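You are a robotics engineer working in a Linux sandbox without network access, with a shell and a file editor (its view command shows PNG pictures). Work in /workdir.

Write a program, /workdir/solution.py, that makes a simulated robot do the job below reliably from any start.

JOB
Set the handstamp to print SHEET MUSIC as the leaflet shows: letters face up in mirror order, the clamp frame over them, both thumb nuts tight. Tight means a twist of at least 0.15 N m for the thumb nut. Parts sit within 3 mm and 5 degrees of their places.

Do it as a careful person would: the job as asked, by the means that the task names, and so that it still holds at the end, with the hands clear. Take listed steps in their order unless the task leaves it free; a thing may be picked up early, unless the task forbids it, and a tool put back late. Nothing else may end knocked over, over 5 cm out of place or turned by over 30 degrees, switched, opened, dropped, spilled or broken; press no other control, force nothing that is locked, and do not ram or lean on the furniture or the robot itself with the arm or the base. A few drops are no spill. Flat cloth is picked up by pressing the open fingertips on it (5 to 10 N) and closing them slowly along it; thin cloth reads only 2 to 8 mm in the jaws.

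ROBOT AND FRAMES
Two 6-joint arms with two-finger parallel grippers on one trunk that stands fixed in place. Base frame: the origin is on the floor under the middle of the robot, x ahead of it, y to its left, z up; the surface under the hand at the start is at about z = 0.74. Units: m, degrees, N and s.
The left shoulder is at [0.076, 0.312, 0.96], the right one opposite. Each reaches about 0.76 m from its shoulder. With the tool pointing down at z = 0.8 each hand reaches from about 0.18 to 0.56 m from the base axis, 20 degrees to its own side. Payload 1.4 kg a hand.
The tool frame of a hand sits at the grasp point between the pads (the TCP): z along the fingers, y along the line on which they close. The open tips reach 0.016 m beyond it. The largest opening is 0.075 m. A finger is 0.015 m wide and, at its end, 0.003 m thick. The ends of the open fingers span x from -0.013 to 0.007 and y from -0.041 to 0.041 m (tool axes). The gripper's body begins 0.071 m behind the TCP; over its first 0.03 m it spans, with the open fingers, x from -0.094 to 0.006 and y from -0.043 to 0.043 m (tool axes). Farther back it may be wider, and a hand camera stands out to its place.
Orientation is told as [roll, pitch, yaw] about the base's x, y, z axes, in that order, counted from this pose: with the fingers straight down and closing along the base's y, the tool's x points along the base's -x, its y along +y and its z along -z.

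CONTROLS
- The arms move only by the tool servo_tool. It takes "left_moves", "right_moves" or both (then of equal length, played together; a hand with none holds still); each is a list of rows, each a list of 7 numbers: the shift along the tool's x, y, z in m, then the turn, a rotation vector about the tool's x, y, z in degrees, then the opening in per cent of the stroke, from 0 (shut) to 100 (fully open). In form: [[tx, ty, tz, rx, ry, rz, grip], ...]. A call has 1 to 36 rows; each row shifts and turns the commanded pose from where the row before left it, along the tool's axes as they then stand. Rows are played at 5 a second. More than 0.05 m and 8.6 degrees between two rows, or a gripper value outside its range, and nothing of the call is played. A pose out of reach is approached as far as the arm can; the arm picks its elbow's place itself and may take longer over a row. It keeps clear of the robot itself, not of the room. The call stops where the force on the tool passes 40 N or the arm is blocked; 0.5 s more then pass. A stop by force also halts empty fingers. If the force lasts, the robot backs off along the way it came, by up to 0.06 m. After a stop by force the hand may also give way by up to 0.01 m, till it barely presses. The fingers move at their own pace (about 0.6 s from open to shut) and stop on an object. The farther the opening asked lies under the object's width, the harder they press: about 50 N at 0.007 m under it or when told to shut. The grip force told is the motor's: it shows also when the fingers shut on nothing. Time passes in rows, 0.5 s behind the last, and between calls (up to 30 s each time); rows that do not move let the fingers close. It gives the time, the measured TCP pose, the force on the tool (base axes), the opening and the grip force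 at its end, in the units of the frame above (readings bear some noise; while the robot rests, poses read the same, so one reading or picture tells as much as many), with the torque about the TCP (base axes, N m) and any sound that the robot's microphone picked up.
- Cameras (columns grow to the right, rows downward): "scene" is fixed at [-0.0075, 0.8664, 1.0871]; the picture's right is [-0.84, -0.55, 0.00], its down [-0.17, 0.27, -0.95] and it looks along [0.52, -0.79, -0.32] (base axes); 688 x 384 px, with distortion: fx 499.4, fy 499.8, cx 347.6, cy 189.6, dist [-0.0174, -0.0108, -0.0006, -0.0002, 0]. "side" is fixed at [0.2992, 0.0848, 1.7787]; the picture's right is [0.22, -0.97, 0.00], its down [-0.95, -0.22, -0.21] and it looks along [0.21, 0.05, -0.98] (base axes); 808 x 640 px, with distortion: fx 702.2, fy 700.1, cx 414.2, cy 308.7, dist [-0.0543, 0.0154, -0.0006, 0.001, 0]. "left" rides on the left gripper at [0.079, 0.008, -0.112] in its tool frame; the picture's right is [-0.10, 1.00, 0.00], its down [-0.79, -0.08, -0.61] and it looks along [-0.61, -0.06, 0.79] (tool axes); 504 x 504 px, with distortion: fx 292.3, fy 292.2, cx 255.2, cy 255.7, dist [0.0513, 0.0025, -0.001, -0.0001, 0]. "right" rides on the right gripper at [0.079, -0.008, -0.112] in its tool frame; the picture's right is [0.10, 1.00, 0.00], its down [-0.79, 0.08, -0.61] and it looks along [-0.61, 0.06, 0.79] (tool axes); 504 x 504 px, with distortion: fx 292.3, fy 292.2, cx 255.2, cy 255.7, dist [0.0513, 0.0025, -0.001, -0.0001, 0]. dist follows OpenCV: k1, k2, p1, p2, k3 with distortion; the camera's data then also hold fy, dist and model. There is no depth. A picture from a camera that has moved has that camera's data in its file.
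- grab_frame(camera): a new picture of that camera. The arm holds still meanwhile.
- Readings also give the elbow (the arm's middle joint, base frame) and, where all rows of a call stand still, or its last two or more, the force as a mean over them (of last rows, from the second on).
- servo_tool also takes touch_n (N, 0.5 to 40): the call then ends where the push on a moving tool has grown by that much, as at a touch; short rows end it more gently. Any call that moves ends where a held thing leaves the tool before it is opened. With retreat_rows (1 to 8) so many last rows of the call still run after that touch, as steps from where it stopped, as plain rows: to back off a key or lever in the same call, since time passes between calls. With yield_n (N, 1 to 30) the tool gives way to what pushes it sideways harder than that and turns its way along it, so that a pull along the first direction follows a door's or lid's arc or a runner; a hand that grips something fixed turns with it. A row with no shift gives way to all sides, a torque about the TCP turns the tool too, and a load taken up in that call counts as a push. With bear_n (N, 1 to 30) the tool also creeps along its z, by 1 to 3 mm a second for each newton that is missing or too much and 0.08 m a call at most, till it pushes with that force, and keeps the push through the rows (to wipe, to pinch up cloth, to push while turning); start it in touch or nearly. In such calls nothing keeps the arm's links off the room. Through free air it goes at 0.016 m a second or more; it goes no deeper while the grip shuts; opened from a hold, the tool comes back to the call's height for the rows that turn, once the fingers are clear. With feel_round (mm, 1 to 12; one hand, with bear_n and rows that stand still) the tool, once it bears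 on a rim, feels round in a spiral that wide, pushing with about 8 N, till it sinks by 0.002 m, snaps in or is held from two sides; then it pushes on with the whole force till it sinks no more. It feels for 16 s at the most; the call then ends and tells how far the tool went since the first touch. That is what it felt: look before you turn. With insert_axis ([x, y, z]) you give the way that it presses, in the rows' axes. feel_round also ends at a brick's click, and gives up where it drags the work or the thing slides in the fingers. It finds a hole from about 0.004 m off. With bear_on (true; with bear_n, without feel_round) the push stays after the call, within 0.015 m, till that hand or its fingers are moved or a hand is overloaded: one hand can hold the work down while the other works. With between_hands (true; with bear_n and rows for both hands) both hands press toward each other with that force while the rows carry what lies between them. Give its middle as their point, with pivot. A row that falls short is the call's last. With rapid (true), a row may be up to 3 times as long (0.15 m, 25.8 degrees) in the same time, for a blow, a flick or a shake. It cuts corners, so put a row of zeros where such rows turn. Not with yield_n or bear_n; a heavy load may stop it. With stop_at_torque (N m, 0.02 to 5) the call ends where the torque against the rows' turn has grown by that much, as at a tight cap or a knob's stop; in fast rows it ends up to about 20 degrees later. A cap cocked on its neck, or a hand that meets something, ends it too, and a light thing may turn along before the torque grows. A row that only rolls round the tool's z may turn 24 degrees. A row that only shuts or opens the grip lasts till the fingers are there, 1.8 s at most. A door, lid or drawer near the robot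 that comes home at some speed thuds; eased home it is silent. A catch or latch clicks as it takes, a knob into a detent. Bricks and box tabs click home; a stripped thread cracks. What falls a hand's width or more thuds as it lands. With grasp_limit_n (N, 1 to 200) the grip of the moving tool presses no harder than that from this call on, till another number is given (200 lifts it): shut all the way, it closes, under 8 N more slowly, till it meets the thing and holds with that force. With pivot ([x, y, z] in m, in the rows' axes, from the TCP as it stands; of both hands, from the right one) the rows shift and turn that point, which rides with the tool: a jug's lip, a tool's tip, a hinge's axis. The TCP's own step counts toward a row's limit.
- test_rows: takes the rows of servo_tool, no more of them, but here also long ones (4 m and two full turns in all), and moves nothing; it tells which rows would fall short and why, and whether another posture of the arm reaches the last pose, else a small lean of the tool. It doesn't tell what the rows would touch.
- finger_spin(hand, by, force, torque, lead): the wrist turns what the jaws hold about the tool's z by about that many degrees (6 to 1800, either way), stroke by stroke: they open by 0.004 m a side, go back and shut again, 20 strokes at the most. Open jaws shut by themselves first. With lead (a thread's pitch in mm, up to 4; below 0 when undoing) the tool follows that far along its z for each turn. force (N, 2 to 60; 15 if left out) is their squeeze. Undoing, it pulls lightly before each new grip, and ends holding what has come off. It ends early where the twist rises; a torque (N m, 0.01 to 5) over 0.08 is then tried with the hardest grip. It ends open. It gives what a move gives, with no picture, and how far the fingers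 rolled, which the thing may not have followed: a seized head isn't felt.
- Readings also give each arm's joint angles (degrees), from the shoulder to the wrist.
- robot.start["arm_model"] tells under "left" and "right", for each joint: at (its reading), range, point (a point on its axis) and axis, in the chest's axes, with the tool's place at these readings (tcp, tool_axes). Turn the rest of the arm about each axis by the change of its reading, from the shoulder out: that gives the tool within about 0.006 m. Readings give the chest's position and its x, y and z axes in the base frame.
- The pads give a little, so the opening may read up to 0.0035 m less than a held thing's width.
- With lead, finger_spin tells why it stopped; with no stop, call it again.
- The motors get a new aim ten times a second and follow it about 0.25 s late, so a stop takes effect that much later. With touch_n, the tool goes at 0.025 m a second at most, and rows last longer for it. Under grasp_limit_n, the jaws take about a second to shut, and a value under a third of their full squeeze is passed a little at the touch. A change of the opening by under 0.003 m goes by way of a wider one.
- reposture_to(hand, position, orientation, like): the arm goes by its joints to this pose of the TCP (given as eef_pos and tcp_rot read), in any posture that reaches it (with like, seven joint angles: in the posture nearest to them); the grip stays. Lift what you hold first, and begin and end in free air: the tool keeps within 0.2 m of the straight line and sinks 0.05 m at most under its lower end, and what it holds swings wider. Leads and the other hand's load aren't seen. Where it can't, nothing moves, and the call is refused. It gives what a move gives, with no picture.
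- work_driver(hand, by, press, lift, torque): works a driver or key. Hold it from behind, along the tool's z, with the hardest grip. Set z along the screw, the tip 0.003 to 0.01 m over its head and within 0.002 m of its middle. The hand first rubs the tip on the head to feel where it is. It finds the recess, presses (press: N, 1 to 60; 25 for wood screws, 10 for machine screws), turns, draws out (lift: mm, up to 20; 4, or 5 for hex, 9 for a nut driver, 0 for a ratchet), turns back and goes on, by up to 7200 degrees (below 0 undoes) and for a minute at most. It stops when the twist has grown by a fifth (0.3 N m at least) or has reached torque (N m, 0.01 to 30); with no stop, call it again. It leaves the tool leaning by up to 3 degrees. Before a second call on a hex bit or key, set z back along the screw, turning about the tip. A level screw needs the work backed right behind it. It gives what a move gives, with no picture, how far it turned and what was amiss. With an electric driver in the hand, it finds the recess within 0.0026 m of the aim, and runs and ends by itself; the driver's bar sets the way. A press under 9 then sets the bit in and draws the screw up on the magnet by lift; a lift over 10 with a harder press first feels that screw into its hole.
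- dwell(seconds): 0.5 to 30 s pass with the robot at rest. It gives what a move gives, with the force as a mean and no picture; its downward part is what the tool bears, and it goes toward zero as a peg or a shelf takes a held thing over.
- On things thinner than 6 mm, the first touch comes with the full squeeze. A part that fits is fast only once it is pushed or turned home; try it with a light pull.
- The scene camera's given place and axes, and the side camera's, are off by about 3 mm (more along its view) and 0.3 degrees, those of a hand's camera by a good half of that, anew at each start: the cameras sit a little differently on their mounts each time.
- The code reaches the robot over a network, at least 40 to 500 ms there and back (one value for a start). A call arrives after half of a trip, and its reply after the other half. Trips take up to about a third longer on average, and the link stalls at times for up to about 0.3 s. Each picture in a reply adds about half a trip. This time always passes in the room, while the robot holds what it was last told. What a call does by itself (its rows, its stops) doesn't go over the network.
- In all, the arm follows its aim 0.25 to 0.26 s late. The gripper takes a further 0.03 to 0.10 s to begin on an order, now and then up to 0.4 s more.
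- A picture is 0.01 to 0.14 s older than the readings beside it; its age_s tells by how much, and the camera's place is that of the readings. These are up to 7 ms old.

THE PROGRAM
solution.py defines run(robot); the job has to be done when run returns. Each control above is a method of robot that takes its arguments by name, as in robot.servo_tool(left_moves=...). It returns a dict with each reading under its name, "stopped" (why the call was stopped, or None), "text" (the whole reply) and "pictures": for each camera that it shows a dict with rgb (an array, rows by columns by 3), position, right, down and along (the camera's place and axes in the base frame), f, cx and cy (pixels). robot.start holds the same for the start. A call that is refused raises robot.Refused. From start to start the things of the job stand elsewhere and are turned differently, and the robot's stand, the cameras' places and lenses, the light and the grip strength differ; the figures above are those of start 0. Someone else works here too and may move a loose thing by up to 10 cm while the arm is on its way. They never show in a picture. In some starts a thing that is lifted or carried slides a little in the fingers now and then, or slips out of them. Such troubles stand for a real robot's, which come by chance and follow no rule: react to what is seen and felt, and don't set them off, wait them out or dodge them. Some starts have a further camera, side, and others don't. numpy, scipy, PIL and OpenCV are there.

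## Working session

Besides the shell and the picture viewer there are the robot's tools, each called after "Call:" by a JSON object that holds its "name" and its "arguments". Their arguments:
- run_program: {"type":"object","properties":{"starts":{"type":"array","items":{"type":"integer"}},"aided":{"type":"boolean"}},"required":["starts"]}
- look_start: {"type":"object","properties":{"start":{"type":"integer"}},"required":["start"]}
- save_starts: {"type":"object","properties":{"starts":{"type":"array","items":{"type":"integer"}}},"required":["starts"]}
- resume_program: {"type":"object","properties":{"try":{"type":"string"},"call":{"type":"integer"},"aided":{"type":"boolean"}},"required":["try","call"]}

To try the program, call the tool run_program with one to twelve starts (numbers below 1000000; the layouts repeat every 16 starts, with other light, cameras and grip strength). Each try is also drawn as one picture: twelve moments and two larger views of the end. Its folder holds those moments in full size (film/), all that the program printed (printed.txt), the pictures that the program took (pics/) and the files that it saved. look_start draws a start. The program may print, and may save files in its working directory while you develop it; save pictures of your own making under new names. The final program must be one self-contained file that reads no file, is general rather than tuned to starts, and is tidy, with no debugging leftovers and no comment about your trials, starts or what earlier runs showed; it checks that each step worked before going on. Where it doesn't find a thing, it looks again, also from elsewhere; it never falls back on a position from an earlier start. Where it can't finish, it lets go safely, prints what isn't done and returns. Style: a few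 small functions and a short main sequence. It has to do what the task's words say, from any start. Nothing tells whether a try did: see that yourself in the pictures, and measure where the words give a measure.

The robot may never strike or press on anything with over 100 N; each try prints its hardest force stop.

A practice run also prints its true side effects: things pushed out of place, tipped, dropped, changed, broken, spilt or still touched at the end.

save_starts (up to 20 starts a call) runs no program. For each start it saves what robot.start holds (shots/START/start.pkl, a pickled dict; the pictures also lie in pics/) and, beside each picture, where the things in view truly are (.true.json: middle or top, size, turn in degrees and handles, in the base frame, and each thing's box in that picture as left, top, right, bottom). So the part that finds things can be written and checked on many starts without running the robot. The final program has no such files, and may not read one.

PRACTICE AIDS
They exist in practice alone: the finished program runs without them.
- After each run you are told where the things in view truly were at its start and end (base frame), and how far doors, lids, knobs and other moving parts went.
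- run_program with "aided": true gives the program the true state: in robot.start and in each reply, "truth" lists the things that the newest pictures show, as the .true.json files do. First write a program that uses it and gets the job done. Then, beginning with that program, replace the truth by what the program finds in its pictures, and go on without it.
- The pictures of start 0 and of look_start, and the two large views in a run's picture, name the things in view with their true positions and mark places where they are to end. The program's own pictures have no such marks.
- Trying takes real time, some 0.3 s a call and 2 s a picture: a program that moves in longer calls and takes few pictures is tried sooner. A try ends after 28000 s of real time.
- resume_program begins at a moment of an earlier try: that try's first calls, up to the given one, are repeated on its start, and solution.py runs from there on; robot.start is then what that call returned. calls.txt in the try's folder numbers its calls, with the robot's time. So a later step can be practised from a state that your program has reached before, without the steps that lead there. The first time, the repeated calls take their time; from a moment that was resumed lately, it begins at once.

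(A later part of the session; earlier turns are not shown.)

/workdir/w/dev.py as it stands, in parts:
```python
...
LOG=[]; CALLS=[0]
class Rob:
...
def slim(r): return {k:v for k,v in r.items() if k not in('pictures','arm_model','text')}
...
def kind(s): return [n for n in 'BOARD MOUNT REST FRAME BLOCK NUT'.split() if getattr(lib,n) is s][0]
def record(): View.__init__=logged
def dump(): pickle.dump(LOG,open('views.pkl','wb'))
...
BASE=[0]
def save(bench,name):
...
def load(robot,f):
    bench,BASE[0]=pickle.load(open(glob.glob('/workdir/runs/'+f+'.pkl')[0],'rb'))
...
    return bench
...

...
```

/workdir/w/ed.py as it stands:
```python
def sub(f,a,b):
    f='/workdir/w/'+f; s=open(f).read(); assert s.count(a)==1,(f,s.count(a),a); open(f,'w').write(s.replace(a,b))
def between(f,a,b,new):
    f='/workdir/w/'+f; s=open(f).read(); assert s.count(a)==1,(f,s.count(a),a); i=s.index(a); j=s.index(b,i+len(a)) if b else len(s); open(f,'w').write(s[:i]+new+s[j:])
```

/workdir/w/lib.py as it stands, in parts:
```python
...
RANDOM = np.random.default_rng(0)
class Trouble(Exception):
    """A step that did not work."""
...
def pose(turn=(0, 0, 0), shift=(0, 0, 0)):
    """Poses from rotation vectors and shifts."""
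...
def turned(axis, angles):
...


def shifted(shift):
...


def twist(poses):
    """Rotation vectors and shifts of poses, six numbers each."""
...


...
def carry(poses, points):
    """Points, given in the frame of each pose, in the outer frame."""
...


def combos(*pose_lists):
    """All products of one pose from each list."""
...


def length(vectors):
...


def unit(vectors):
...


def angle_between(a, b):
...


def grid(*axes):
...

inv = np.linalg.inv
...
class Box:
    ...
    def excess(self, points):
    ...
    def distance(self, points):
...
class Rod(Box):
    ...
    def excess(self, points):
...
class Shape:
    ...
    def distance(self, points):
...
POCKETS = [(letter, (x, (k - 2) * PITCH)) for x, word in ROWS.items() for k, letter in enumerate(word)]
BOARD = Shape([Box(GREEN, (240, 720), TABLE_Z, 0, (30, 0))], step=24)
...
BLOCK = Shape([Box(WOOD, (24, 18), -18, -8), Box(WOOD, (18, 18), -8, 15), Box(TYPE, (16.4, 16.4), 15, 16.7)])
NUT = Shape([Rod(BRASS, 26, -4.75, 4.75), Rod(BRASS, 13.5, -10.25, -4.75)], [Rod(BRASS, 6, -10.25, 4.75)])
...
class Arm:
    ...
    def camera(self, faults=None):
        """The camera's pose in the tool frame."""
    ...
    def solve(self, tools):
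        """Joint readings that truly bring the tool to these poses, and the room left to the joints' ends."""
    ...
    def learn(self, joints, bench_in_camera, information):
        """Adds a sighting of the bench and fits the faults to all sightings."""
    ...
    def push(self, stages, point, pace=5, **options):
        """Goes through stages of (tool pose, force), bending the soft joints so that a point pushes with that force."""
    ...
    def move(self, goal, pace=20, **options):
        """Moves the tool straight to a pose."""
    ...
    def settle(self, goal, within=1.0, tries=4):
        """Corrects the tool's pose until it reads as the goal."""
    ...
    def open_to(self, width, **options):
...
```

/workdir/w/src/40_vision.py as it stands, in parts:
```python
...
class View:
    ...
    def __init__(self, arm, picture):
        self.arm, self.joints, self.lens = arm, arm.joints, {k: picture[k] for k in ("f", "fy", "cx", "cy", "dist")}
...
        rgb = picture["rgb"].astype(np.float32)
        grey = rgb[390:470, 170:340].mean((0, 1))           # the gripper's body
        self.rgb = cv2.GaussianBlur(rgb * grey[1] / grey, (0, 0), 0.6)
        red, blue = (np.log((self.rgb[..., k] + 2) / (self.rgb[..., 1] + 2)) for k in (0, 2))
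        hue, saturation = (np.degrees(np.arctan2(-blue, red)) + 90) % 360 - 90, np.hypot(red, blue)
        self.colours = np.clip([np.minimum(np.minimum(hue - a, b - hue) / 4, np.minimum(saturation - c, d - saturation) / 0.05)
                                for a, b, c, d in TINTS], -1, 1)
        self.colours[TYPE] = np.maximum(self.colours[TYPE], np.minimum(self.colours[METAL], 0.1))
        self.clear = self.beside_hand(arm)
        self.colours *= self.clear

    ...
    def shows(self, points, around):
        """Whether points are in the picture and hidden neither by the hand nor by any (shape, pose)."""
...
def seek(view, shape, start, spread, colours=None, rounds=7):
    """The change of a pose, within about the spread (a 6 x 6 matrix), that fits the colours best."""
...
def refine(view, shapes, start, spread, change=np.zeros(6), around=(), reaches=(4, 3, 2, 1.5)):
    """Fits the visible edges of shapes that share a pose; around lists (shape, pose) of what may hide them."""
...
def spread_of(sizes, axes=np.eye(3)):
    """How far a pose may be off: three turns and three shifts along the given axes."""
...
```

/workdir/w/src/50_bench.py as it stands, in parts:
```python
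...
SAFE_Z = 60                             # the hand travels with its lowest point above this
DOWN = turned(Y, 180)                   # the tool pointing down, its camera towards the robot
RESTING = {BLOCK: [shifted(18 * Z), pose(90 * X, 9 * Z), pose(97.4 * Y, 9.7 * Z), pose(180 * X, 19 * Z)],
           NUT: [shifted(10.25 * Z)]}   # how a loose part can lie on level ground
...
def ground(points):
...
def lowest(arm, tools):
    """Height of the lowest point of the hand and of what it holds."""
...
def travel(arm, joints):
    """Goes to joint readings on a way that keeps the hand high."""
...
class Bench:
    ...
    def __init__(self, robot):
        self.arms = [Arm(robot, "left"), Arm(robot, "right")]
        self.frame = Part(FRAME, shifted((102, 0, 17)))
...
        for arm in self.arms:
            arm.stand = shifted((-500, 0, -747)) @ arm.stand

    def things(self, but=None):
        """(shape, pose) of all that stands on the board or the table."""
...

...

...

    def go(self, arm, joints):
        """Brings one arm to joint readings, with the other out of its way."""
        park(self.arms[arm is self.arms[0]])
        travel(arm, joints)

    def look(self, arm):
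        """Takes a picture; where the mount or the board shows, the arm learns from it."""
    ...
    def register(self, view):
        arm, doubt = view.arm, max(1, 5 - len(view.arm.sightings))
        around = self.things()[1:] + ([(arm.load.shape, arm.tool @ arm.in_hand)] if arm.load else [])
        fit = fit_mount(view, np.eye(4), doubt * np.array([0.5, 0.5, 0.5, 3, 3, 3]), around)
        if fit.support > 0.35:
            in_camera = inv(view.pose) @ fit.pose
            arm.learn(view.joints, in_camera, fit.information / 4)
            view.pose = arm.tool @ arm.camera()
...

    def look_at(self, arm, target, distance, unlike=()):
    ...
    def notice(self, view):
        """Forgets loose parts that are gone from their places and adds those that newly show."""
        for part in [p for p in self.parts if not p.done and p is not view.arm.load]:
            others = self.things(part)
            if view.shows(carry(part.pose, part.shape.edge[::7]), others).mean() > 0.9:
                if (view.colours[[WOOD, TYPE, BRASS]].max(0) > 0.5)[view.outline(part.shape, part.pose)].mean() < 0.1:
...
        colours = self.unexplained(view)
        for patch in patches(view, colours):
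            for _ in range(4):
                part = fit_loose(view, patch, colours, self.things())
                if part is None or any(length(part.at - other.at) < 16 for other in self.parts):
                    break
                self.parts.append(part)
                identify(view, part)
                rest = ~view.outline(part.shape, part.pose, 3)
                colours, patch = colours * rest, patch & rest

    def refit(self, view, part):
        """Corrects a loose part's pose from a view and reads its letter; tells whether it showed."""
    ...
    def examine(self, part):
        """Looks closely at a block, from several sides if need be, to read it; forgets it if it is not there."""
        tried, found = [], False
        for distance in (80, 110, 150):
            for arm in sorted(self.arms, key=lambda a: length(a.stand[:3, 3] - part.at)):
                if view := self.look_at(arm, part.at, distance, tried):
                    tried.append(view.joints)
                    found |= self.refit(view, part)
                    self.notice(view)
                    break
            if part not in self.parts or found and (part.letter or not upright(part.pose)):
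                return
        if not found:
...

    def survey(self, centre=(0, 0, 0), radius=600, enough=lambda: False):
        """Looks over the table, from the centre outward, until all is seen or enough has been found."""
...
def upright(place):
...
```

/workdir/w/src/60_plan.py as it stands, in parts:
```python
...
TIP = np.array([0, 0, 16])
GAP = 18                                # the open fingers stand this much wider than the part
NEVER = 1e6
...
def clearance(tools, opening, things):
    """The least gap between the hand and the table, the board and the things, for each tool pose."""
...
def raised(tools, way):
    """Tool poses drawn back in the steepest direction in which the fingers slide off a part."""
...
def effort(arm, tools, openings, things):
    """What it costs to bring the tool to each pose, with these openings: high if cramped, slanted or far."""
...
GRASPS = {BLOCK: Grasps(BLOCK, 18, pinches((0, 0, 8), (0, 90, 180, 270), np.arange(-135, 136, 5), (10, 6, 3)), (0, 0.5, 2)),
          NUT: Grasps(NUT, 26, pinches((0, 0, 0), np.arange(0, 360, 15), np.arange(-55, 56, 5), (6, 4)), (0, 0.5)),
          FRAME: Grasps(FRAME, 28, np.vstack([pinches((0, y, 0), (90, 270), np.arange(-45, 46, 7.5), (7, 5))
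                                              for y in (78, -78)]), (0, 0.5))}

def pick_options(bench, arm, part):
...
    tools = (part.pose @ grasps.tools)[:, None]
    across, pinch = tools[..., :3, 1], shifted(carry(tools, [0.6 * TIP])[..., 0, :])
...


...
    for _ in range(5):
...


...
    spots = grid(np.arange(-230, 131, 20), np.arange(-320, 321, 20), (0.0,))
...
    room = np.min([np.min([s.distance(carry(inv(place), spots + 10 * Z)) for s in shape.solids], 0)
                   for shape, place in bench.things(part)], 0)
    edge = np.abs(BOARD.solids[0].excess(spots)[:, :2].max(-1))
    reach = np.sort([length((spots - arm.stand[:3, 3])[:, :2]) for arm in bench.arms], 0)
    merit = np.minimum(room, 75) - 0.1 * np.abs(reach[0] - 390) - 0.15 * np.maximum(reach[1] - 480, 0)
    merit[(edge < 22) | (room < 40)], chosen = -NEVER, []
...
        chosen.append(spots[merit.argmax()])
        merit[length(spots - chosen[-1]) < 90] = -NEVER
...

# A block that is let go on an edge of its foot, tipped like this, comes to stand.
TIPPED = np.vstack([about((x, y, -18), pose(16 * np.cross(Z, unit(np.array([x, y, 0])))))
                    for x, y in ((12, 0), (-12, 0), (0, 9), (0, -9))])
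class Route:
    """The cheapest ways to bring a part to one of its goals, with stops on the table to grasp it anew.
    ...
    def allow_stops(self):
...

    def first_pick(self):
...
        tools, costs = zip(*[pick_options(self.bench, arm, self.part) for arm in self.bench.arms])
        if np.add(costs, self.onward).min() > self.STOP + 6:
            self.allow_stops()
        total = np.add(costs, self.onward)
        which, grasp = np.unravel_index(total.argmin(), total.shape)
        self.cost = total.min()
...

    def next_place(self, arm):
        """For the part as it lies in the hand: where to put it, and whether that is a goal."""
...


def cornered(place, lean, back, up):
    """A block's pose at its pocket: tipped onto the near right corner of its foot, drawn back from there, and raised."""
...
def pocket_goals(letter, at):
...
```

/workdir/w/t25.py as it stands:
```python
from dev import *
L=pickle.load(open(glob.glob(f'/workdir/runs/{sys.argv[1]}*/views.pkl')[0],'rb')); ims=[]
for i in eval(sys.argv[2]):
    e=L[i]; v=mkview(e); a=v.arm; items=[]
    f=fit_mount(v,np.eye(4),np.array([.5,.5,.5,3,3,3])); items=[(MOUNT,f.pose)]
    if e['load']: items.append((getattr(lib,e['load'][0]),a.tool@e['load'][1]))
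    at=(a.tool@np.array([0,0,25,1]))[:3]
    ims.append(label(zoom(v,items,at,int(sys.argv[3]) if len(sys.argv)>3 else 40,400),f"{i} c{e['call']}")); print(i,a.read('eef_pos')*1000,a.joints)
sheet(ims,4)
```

```bash
cd /workdir/w
python3 - <<'E'
from ed import *
between('src/60_plan.py','def pick_options(','# A block that is let go','''def pick_options(bench, arm, part):
    """For each grasp, the cheapest tool pose to pick a part up with, and its cost; the closing line may slope a little."""
    grasps, skews = GRASPS[part.shape], np.array([0, 8, -8, 16, -16, 24, -24])
    tools = (part.pose @ grasps.tools)[:, None]
    across, pinch = tools[..., :3, 1], shifted(carry(tools, [0.6 * TIP])[..., 0, :])
    tools = pinch @ pose(skews[:, None] * unit(np.cross(across, Z))) @ inv(pinch) @ tools
    cost = effort(arm, tools, [grasps.width + GAP], bench.things()) + (skews / 12) ** 2
    return tools[np.arange(len(tools)), cost.argmin(1)], cost.min(1) + grasps.cost


def long_reach(bench, arm, part, opening):
    """The tool pose, in any orientation, that best reaches a part, and its merit: below 0 the hand is cramped."""
    low, high = np.array([(-90, 20, -60, 0, 0), (90, 65, 60, 12 * (part.shape is BLOCK and upright(part.pose)), 5)])
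    tries = RANDOM.uniform(low, high, (20000, 5))
    for _ in range(5):
        yaw, slant, roll, height, depth = tries.T
        tools = (shifted(part.at + np.outer(height, Z)) @ turned(Z, yaw) @ turned(Y, -slant) @ DOWN
                 @ turned(Z, roll) @ shifted(np.outer(depth, Z) - TIP))
        merit = 5 * np.minimum(np.minimum(arm.solve(tools)[1], arm.solve(raised(tools, 50))[1]) - 2, 0)
        keep = np.argsort(-merit)[:1500]
        merit = (merit + 0.3 * depth - 0.1 * height - 6 * tools[:, 2, 1] ** 2)[keep]
        merit += np.minimum(clearance(tools[keep], opening, bench.things()), 6)
        best = keep[np.argsort(-merit)[:30]]
        tries = np.clip(tries[best].repeat(50, 0) + RANDOM.normal(0, (4, 1.5, 4, 1, 1), (1500, 5)), low, high)
    return merit.max(), arm, tools[best[0]]


def free_spots(bench, part):
    """Roomy spots on the ground, well apart, where a part can be set down for a while."""
    spots = grid(np.arange(-230, 131, 20), np.arange(-320, 321, 20), (0.0,))
    spots[:, 2] = ground(spots)
    room = np.min([np.min([s.distance(carry(inv(place), spots + 10 * Z)) for s in shape.solids], 0)
                   for shape, place in bench.things(part)], 0)
    edge = np.abs(BOARD.solids[0].excess(spots)[:, :2].max(-1))
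    reach = np.sort([length((spots - arm.stand[:3, 3])[:, :2]) for arm in bench.arms], 0)
    merit = np.minimum(room, 75) - 0.1 * np.abs(reach[0] - 390) - 0.15 * np.maximum(reach[1] - 480, 0)
    merit[(edge < 22) | (room < 40)], chosen = -NEVER, []
    while len(chosen) < 6 and merit.max() > -NEVER:
        chosen.append(spots[merit.argmax()])
        merit[length(spots - chosen[-1]) < 90] = -NEVER
    return shifted(chosen)


def free_places(bench, part):
    """Poses at the free spots: standing, and for a lying block also lying as it does."""
    rests = RESTING[part.shape][:1]
    if part.shape is BLOCK and not upright(part.pose):
        sides = combos(RESTING[BLOCK][1:3], turned(Z, (0, 180)))
        rests = rests + [sides[(sides[:, 2, :3] @ part.pose[2, :3]).argmax()]]
    return combos(free_spots(bench, part), turned(Z, np.arange(0, 360 if part.shape is BLOCK else 1, 30)), rests)


''')
between('src/60_plan.py','    def first_pick(','    def next_place(','''    def first_pick(self):
        """The arm, the tool pose and the grasp to pick the part up with, if there are any."""
        tools, costs = zip(*[pick_options(self.bench, arm, self.part) for arm in self.bench.arms])
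        if np.add(costs, self.onward).min() > self.STOP + 6:
            self.allow_stops()
        total = np.add(costs, self.onward)
        which, grasp = np.unravel_index(total.argmin(), total.shape)
        self.cost = total.min()
        return total.min() < NEVER / 9 and (self.bench.arms[which], tools[which][grasp], self.grasps.tools[grasp])

''')
sub('src/50_bench.py','        self.parts = []\n','        self.parts, self.lost_at = [], np.zeros(3)\n')
sub('src/50_bench.py','    def go(self, arm, joints):','''    def loose(self, shape):
        return [part for part in self.parts if part.shape is shape and not part.done]

    def forget(self, part, near):
        self.parts, self.lost_at = [p for p in self.parts if p is not part], near * (1, 1, 0)

    def go(self, arm, joints):''')
sub('src/50_bench.py','''.mean() < 0.1:
                    self.parts.remove(part)''','''.mean() < 0.1:
                    self.forget(part, part.at)''')
sub('src/50_bench.py','''        if not found:
            self.parts.remove(part)''','''        if not found:
            self.forget(part, part.at)''')
E
cat > src/70_handling.py <<'E'
# ---------------------------------------------------------------------------------------- handling

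def above(arm, tool):
    """The tool pose drawn out far enough to travel."""
    rise = raised(tool, 1)[2, 3] - tool[2, 3]
    return raised(tool, max(SAFE_Z - lowest(arm, tool), 35) / rise)


def approach(bench, arm, tool):
    bench.go(arm, arm.solve(above(arm, tool))[0])


def withdraw(arm):
    arm.move(above(arm, arm.tool), 12)


def descend(arm, tool):
    """Comes down to a tool pose in two stages, of which the second makes good the lag of the first."""
    if arm.move(raised(tool, 15)) or arm.move(tool, 6):
        raise Trouble("the hand met something on its way down")
    arm.settle(tool, 2, 1)


def holding(arm):
    return 8 < arm.opening < 48


def check_hold(bench, arm):
    """Looks how the part lies in the fingers; gives its pose on the mount and the mount's pose as the arm reads it."""
    shape = arm.load.shape
    if not holding(arm):
        raise Trouble("it slipped out of the fingers")
    view, start, best = bench.look(arm), arm.tool @ arm.in_hand, None
    spread = spread_of([4, 10, 3, 4, 1, 4], arm.tool[:3, :3])
    for attempt in range(4):
        guess = seek(view, shape, start, spread)[0] if attempt else np.zeros(6)
        fit = refine(view, [shape], start, spread, guess, bench.things())
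        best = fit if best is None or fit.support > best.support else best
        if best.support > 0.75 or attempt and best.support > 0.6:
            break
    if best.support < 0.3 or abs(arm.opening - GRASPS[shape].width) > 4:
        raise Trouble("it does not lie well in the fingers")
    arm.in_hand = inv(arm.tool) @ best.pose
    return inv(view.mount) @ best.pose, view.mount


def take(bench, arm, part, tool, opening):
    """Closes the fingers on a part, after a last look at it, and lifts it."""
    planned = part.pose
    approach(bench, arm, tool)
    for _ in range(4):
        view, before = bench.look(arm), part.at
        if not bench.refit(view, part) and view.shows(carry(part.pose, part.shape.edge), bench.things(part)).mean() > 0.6:
            bench.forget(part, part.at)
            bench.notice(view)
            raise Trouble("it is no longer where it was")
        if length(part.at - before) < 5:
            break
    bench.notice(view)
    change = twist(inv(planned) @ part.pose)
    if length(change[:3]) > 15 or length(change[3:]) > 12:
        raise Trouble("it lies otherwise than it did")
    arm.grip = opening
    descend(arm, part.pose @ inv(planned) @ tool)
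    arm.open_to(0)
    arm.load, arm.in_hand = part, inv(arm.tool) @ part.pose
    withdraw(arm)
    if not holding(arm):
        raise Trouble("the fingers did not get hold of it")


def release(arm):
    """Opens the fingers a little and draws them off."""
    arm.load = None
    arm.open_to(arm.opening + GAP)
    withdraw(arm)
    arm.open_to(75)


def set_down(bench, arm, place):
    """Sets the held part on the ground, lets go and looks how it has come to lie."""
    part, tool = arm.load, place @ inv(arm.in_hand)
    approach(bench, arm, tool)
    if not holding(arm):
        raise Trouble("it slipped out of the fingers")
    arm.move(raised(tool, 12))
    arm.push([(tool, -force * Z) for force in (0.5, 1.5, 1.5, 0.3)], arm.in_hand[:3, 3])
    release(arm)
    bench.forget(part, place[:3, 3])
    bench.notice(bench.look(arm))


def set_aside(bench, arm):
    """Sets the held part down at a free spot, the same way up as it was picked."""
    part = arm.load
    foot = part.at * (1, 1, 0) + (carry(part.pose, part.shape.edge)[:, 2].min()) * Z
    places = combos(free_spots(bench, part), turned(Z, np.arange(0, 360, 15)), shifted(-foot) @ part.pose)
    cost = effort(arm, places @ inv(arm.in_hand), [arm.opening + GAP], bench.things())
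    set_down(bench, arm, places[cost.argmin()])


def fetch(bench, part):
    """Brings a part nearer that lies too far off for a proper grasp."""
    opening = 44 if part.shape is NUT or upright(part.pose) else 58
    merit, arm, tool = max((long_reach(bench, arm, part, opening) for arm in bench.arms), key=lambda option: option[0])
    if merit < -8:
        raise Trouble("it is out of reach")
    take(bench, arm, part, tool, opening)
    set_aside(bench, arm)


def advance(bench, part, goals, finish):
    """Brings a part one stage on: nearer, to a better grasp, or to a goal, where finish puts it; tells if it is there."""
    route = Route(bench, part, goals)
    if not (first := route.first_pick()):
        return fetch(bench, part)
    arm, tool, grasp = first
    take(bench, arm, part, tool, GRASPS[part.shape].width + GAP)
    arm.in_hand = inv(grasp)
    check_hold(bench, arm)
    place, final = route.next_place(arm)
    (finish if final else set_down)(bench, arm, place)
    return final


def recover(bench):
    """Frees the hands after a step that failed."""
    for arm in bench.arms:
        if lowest(arm, arm.tool) < SAFE_Z - 15:
            withdraw(arm)
        if arm.load and holding(arm):
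            set_aside(bench, arm)
        elif arm.load:
            bench.forget(arm.load, arm.tool[:3, 3])
        arm.load = None
        if arm.grip < 75:
            arm.open_to(75)


# The way of a block into its pocket: its lean, how far back and up it is, and its push along x, y and z.
SEATING = [(1, 4.5, 8, 0, 0, -1), (1, 4.5, 7.5, 0, 0, -1.5), (1, 4.5, 7.5, 0, 0, -1.5),
           (1, 1, 6, -2.5, 0, -1.5), (1, 1, 6, -2.5, 0, -1.5), (1, 0, 6, -0.5, -2.5, -1.5), (1, 0, 6, -0.5, -2.5, -1.5),
           (1, 0, 5, -2.5, -0.5, -2), (1, 0, 5, -2.5, -0.5, -2), (1, 0, 4, -0.5, -2.5, -2), (0.6, 0, 2, -1, -1, -3),
           (0, 0, 0, 0, 0, -5), (0, 0, 0, 0, 0, -5), (0, 0, 0, 0, 0, -0.7)]


def seat_block(bench, arm, place):
    """Dips a corner of the block's foot into the pocket, slides it into the pocket's corner and presses it home."""
    block = arm.load
    for attempt in range(4):
        approach(bench, arm, cornered(place, 1, 4.5, 8) @ inv(arm.in_hand))
        mount = shifted(RANDOM.normal(0, 0.6 * attempt, 3) * (1, 1, 0)) @ check_hold(bench, arm)[1]
        arm.move(mount @ cornered(place, 1, 4.5, 20) @ inv(arm.in_hand), 10)
        corner = carry(arm.in_hand @ inv(place), [place[:3, 3] - (12, 9, 18)])[0]
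        arm.push([(mount @ cornered(place, *stage[:3]) @ inv(arm.in_hand), stage[3:]) for stage in SEATING], corner, 8)
        error = check_hold(bench, arm)[0][:3, 3] - place[:3, 3]
        print('   seat', error)
        if length(error[:2]) < 4 and error[2] < 4.5:
            block.pose, block.done = place, True
            return release(arm)
        withdraw(arm)
    raise Trouble("it did not go into its pocket")


E
cat > src/80_job.py <<'E'
# --------------------------------------------------------------------------------------------- job

def persist(bench, what, step, *details):
    """Repeats a step until it tells that it is done."""
    for _ in range(12):
        try:
            if step(bench, *details):
                return
        except Trouble as trouble:
            print(f"{what}: {trouble}")
            recover(bench)
    raise Trouble(f"{what} could not be put in place")


def search(bench, found):
    """Looks for a missing part, first where it was lost, then all over with a fresh mind."""
    bench.survey(bench.lost_at, enough=found)
    if not found():
        bench.parts = [part for part in bench.parts if part.done]
        bench.survey()


def set_letter(bench, letter, at):
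    """One stage towards a letter in its pocket: finding it, standing it up to be read, or carrying it."""
    def candidates():
        blocks = [block for block in bench.loose(BLOCK) if block.letter in (letter, None)]
        return sorted(blocks, key=lambda block: (block.letter == letter, upright(block.pose)))

    if not candidates():
        return search(bench, candidates)
    block = candidates()[-1]
    if block.letter:
        return advance(bench, block, pocket_goals(letter, at), seat_block)
    if upright(block.pose):
        return bench.examine(block)
    places = free_places(bench, block)
    advance(bench, block, combos(places[places[:, 2, 2] > 0.8], np.vstack([[np.eye(4)], TIPPED]))[:, None], set_down)


E
python3 - <<'E'
from ed import *
sub('src/50_bench.py','''        view.bench = fit
        if fit.support > 0.35:
            in_camera = inv(view.pose) @ fit.pose
            arm.learn(view.joints, in_camera, fit.information / 4)
            view.pose = arm.tool @ arm.camera()
            fit.pose = view.pose @ in_camera
''','''        if fit.support > 0.35:
            in_camera = inv(view.pose) @ fit.pose
            arm.learn(view.joints, in_camera, fit.information / 4)
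            view.pose = arm.tool @ arm.camera()
            view.mount = view.pose @ in_camera
''')
sub('src/40_vision.py','''        self.pose = arm.tool @ arm.camera()
        rgb =''','''        self.pose, self.mount = arm.tool @ arm.camera(), np.eye(4)
        rgb =''')
sub('dev.py','''    for a in bench.arms: a.robot=robot; a.reading=slim(robot.start)''','''    for a in bench.arms: a.robot=robot; a.reading=slim(robot.start); a.aim=getattr(a,'aim',None)
    bench.lost_at=getattr(bench,'lost_at',np.zeros(3))''')
open('dev.py','a').write('''
T0=time.time()
def desc(tool): return f"sl{angle_between(tool[:3,2],-Z):.0f}{'c' if tool[2,0]<0 else 'b'} sk{np.degrees(np.arcsin(tool[2,1])):.0f}"
def now(): return f"c{BASE[0]+CALLS[0]} v{len(LOG)} {time.time()-T0:.0f}s"
def trace():
    def wrap(name,fmt):
        f=getattr(lib,name)
        def g(*a,**k):
            print(now(),name,fmt(*a),flush=True); return f(*a,**k)
        setattr(lib,name,g)
    P=lambda p:f"{kind(p.shape)} {p.letter} {p.at.round()} up{p.pose[2,2]:.2f}"
    wrap('take',lambda b,arm,p,tool,o:f"{arm.name} {P(p)} {desc(tool)}")
    wrap('set_down',lambda b,arm,place:f"{place[:3,3].round()} up{place[2,2]:.2f} {desc(place@inv(arm.in_hand))}")
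    wrap('seat_block',lambda b,arm,place:f"{place[:3,3].round()} {desc(place@inv(arm.in_hand))}")
    wrap('fetch',lambda b,p:P(p)); wrap('search',lambda b,f:b.lost_at.round())
''')
E
python3 build.py; cat > ../solution.py <<'E'
import sys; sys.path.insert(0,'/workdir/w')
from dev import *
def run(robot):
    robot=Rob(robot); record(); trace()
    b=load(robot,'010_start0/surveyed')
    try:
        for k,(letter,at) in enumerate(POCKETS):
            persist(b,letter,set_letter,letter,at); save(b,f'set{k}')
    finally: dump()
E
```

```text
1257 lines
```

Call:
{"name": "resume_program", "arguments": {"try": "runs/010_start0", "call": 83}}

```text
start 0: the program ran to its end; ended at 721 s after 279 calls; force stops 0; side effects: none; picture: runs/016_start0/film.png
truly, at the start (base frame, m): letter s block middle [0.512, -0.151, 0.765], turned 113.0 degrees; letter h block middle [0.585, 0.402, 0.765], turned 119.0 degrees; letter e block middle [0.575, -0.025, 0.765], turned 79.0 degrees; letter e block middle [0.519, 0.431, 0.765], turned -180.0 degrees; letter t block middle [0.31, 0.15, 0.758], turned 62.0 degrees; letter m block middle [0.348, 0.508, 0.749], turned 7.0 degrees; letter u block middle [0.552, -0.196, 0.765], turned 3.0 degrees; letter s block middle [0.353, 0.251, 0.758], turned 176.0 degrees; letter i block middle [0.346, 0.425, 0.751], turned 83.0 degrees; letter c block middle [0.523, -0.113, 0.765], turned 100.0 degrees; clamp frame middle [0.587, 0.15, 0.764], turned -90.0 degrees; thumb nut middle [0.354, 0.047, 0.747], turned -29.0 degrees; thumb nut middle [0.623, 0.004, 0.754], turned 38.0 degrees; stamp mount middle [0.485, 0.15, 0.768], turned -90.0 degrees; stamp project board middle [0.515, 0.15, 0.743], turned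 -90.0 degrees
truly, at the end (base frame, m): letter s block middle [0.464, 0.149, 0.779], turned -89.0 degrees; letter h block middle [0.504, 0.127, 0.779], turned 91.0 degrees; letter e block middle [0.504, 0.17, 0.779], turned -90.0 degrees; letter e block middle [0.504, 0.149, 0.779], turned -90.0 degrees; letter t block middle [0.504, 0.192, 0.779], turned -90.0 degrees; letter m block middle [0.464, 0.105, 0.779], turned -90.0 degrees; letter u block middle [0.464, 0.127, 0.779], turned -90.0 degrees; letter s block middle [0.505, 0.106, 0.779], turned 90.0 degrees; letter i block middle [0.465, 0.17, 0.779], turned 90.0 degrees; letter c block middle [0.464, 0.192, 0.779], turned -90.0 degrees; clamp frame middle [0.587, 0.15, 0.764], turned -90.0 degrees; thumb nut middle [0.354, 0.047, 0.747], turned -29.0 degrees; thumb nut middle [0.623, 0.004, 0.754], turned 38.0 degrees; stamp mount middle [0.484, 0.149, 0.768], turned -90.0 degrees; stamp project board middle [0.515, 0.15, 0.743], turned -90.0 degrees; frame rest middle [0.587, 0.15, 0.754], turned -90.0 degrees
truly, parts that move: closet door slides from 0 (shut) to 880 (open) mm: 880 at the start, 880 to 880 on the way, 880 at the end
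.  32.] sl5b sk0
   seat [0.47 0.55 0.36]
checkpoint set1 call 114 t 236.6
c114 v8 228s take left BLOCK E [ 34. 283.  15.] up1.00 sl0c sk0
c122 v10 247s seat_block [20.  0. 32.] sl1c sk0
   seat [0.61 0.48 0.34]
checkpoint set2 call 130 t 262.8
c130 v12 270s take left BLOCK E [  90. -174.   16.] up1.00 sl25c sk24
c138 v14 282s seat_block [20. 22. 32.] sl5c sk1
   seat [ 0.27 -0.8   1.14]
checkpoint set3 call 146 t 295.3
c146 v16 315s take left BLOCK T [-177.   -2.   10.] up1.00 sl5b sk0
c153 v18 331s seat_block [20. 43. 32.] sl5b sk-1
   seat [-0.25  0.21  1.31]
checkpoint set4 call 161 t 326.7
c161 v20 370s take left BLOCK None [-141.  276.    3.] up-0.13 sl38c sk-0
c168 v22 386s set_down [ -25. -197.   21.] up0.96 sl47b sk-1
c175 v23 412s take left BLOCK None [-138.  360.    2.] up-0.00 sl30b sk0
c183 v25 430s set_down [-133. -205.   13.] up0.96 sl44c sk-0
c191 v26 453s take left BLOCK M [-130. -198.   12.] up1.00 sl1b sk0
c198 v28 468s seat_block [-20. -43.  32.] sl1b sk-0
   seat [1.64 0.63 9.39]
   seat [0.69 3.2  4.8 ]
   seat [ 0.44 -0.79 -0.51]
checkpoint set5 call 218 t 448.1
c218 v34 536s take right BLOCK U [  66. -347.   17.] up1.00 sl5b sk0
c227 v36 551s set_down [-130. -200.   11.] up1.00 sl2b sk1
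c234 v37 568s take left BLOCK U [-129. -198.    9.] up1.00 sl5b sk-0
c242 v39 604s set_down [-130. -200.   11.] up1.00 sl5b sk-1
c249 v40 624s take left BLOCK U [-132. -200.   10.] up1.00 sl6b sk0
c256 v42 637s seat_block [-20. -22.  32.] sl6b sk-2
   seat [ 0.08 -0.26  1.59]
checkpoint set6 call 264 t 532.7
c264 v44 673s take left BLOCK S [  26. -301.   17.] up1.00 sl36c sk8
c272 v46 690s set_down [-130. -200.   11.] up1.00 sl37c sk1
c279 v47 707s take left BLOCK S [-131. -199.   11.] up1.00 sl6b sk-0
c286 v49 720s seat_block [-20.   0.  32.] sl5b sk-0
   seat [ 0.67 -0.04  1.27]
checkpoint set7 call 294 t 588.4
c294 v51 750s take left BLOCK I [ -29. -201.   18.] up1.00 sl12c sk8
c301 v53 763s seat_block [-20.  22.  32.] sl11c sk-1
   seat [ 2.85 -0.26 10.15]
   seat [ 0.19 -2.35  0.92]
checkpoint set8 call 315 t 629.4
c315 v57 816s take right BLOCK C [  39. -263.   16.] up1.00 sl0b sk0
c324 v59 836s set_down [-130. -200.   11.] up1.00 sl1c sk1
c331 v60 853s take left BLOCK C [-132. -200.   11.] up1.00 sl5b sk-0
c339 v62 873s set_down [-130. -200.   11.] up1.00 sl4b sk-0
c346 v63 888s take left BLOCK C [-131. -199.   10.] up1.00 sl5b sk0
c354 v65 899s seat_block [-20.  43.  32.] sl5b sk-2
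   seat [-1.16 -0.52  0.11]
checkpoint set9 call 362 t 721.3
```

View /workdir/runs/016_start0/film.png

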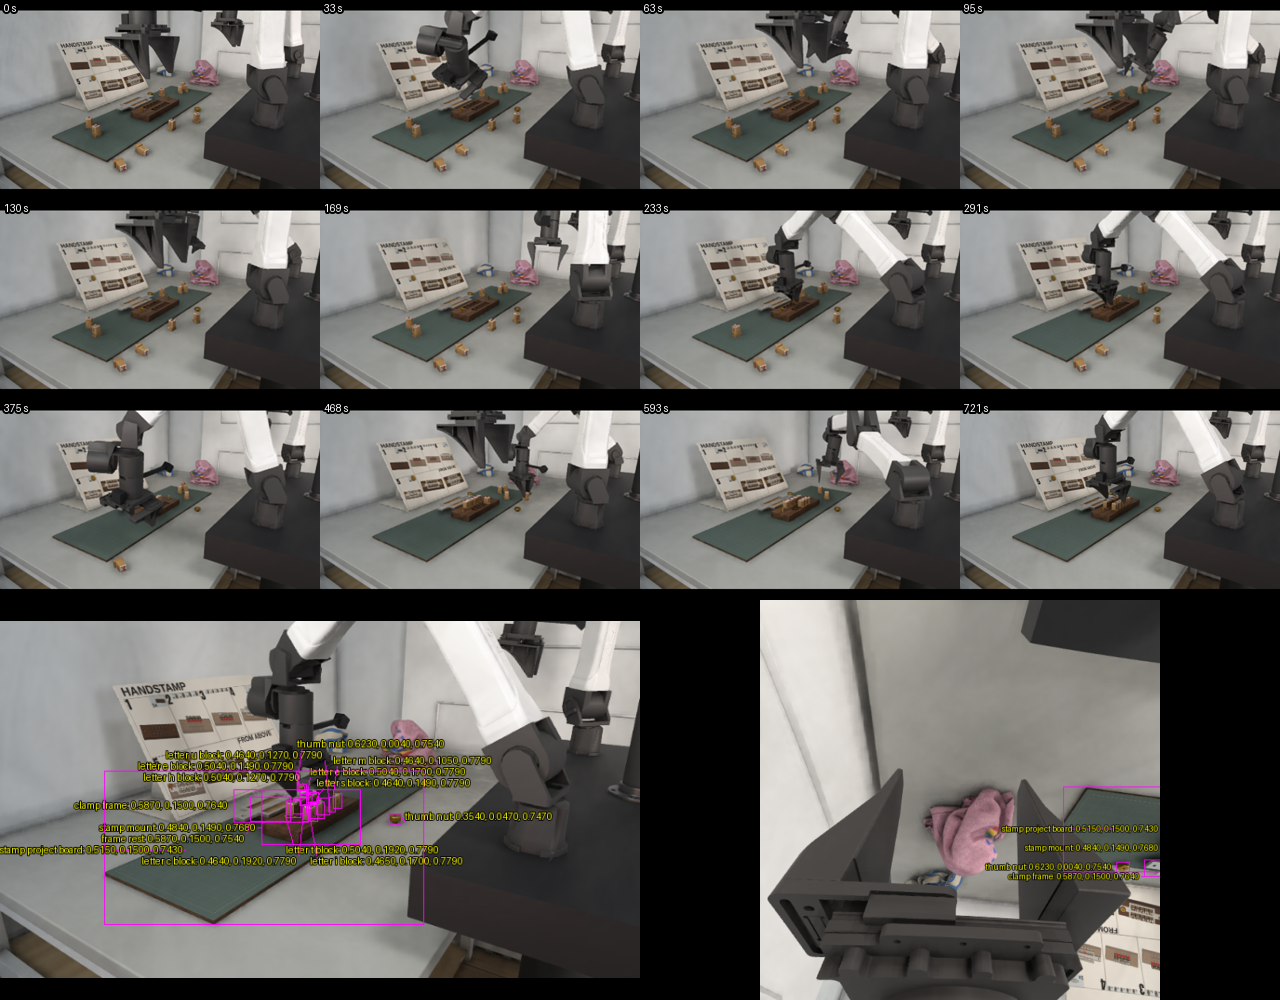

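```bash
cd /workdir; cd w; python3 t25.py 016_start0 "[28,29,30,31,32,33,53,54,55,56,65,66]" 45 >/dev/null; sed -n 195,212p ../runs/016_start0/calls.txt | cut -c1-200; nproc; uptime
```

```text
195 407.2 s servo_tool
196 408.2 s servo_tool
197 410.1 s servo_tool
198 410.2 s grab_frame
199 412.5 s servo_tool
200 412.7 s grab_frame
201 414.1 s servo_tool
202 420.8 s servo_tool
203 420.9 s grab_frame
204 422.6 s servo_tool
205 423.4 s servo_tool
206 423.5 s grab_frame
207 425.8 s servo_tool
208 432.4 s servo_tool
209 432.6 s grab_frame
210 435.1 s servo_tool
211 436.0 s servo_tool
212 436.2 s grab_frame
2
 23:05:28 up  4:50,  0 users,  load average: 0.19, 0.13, 0.12
```

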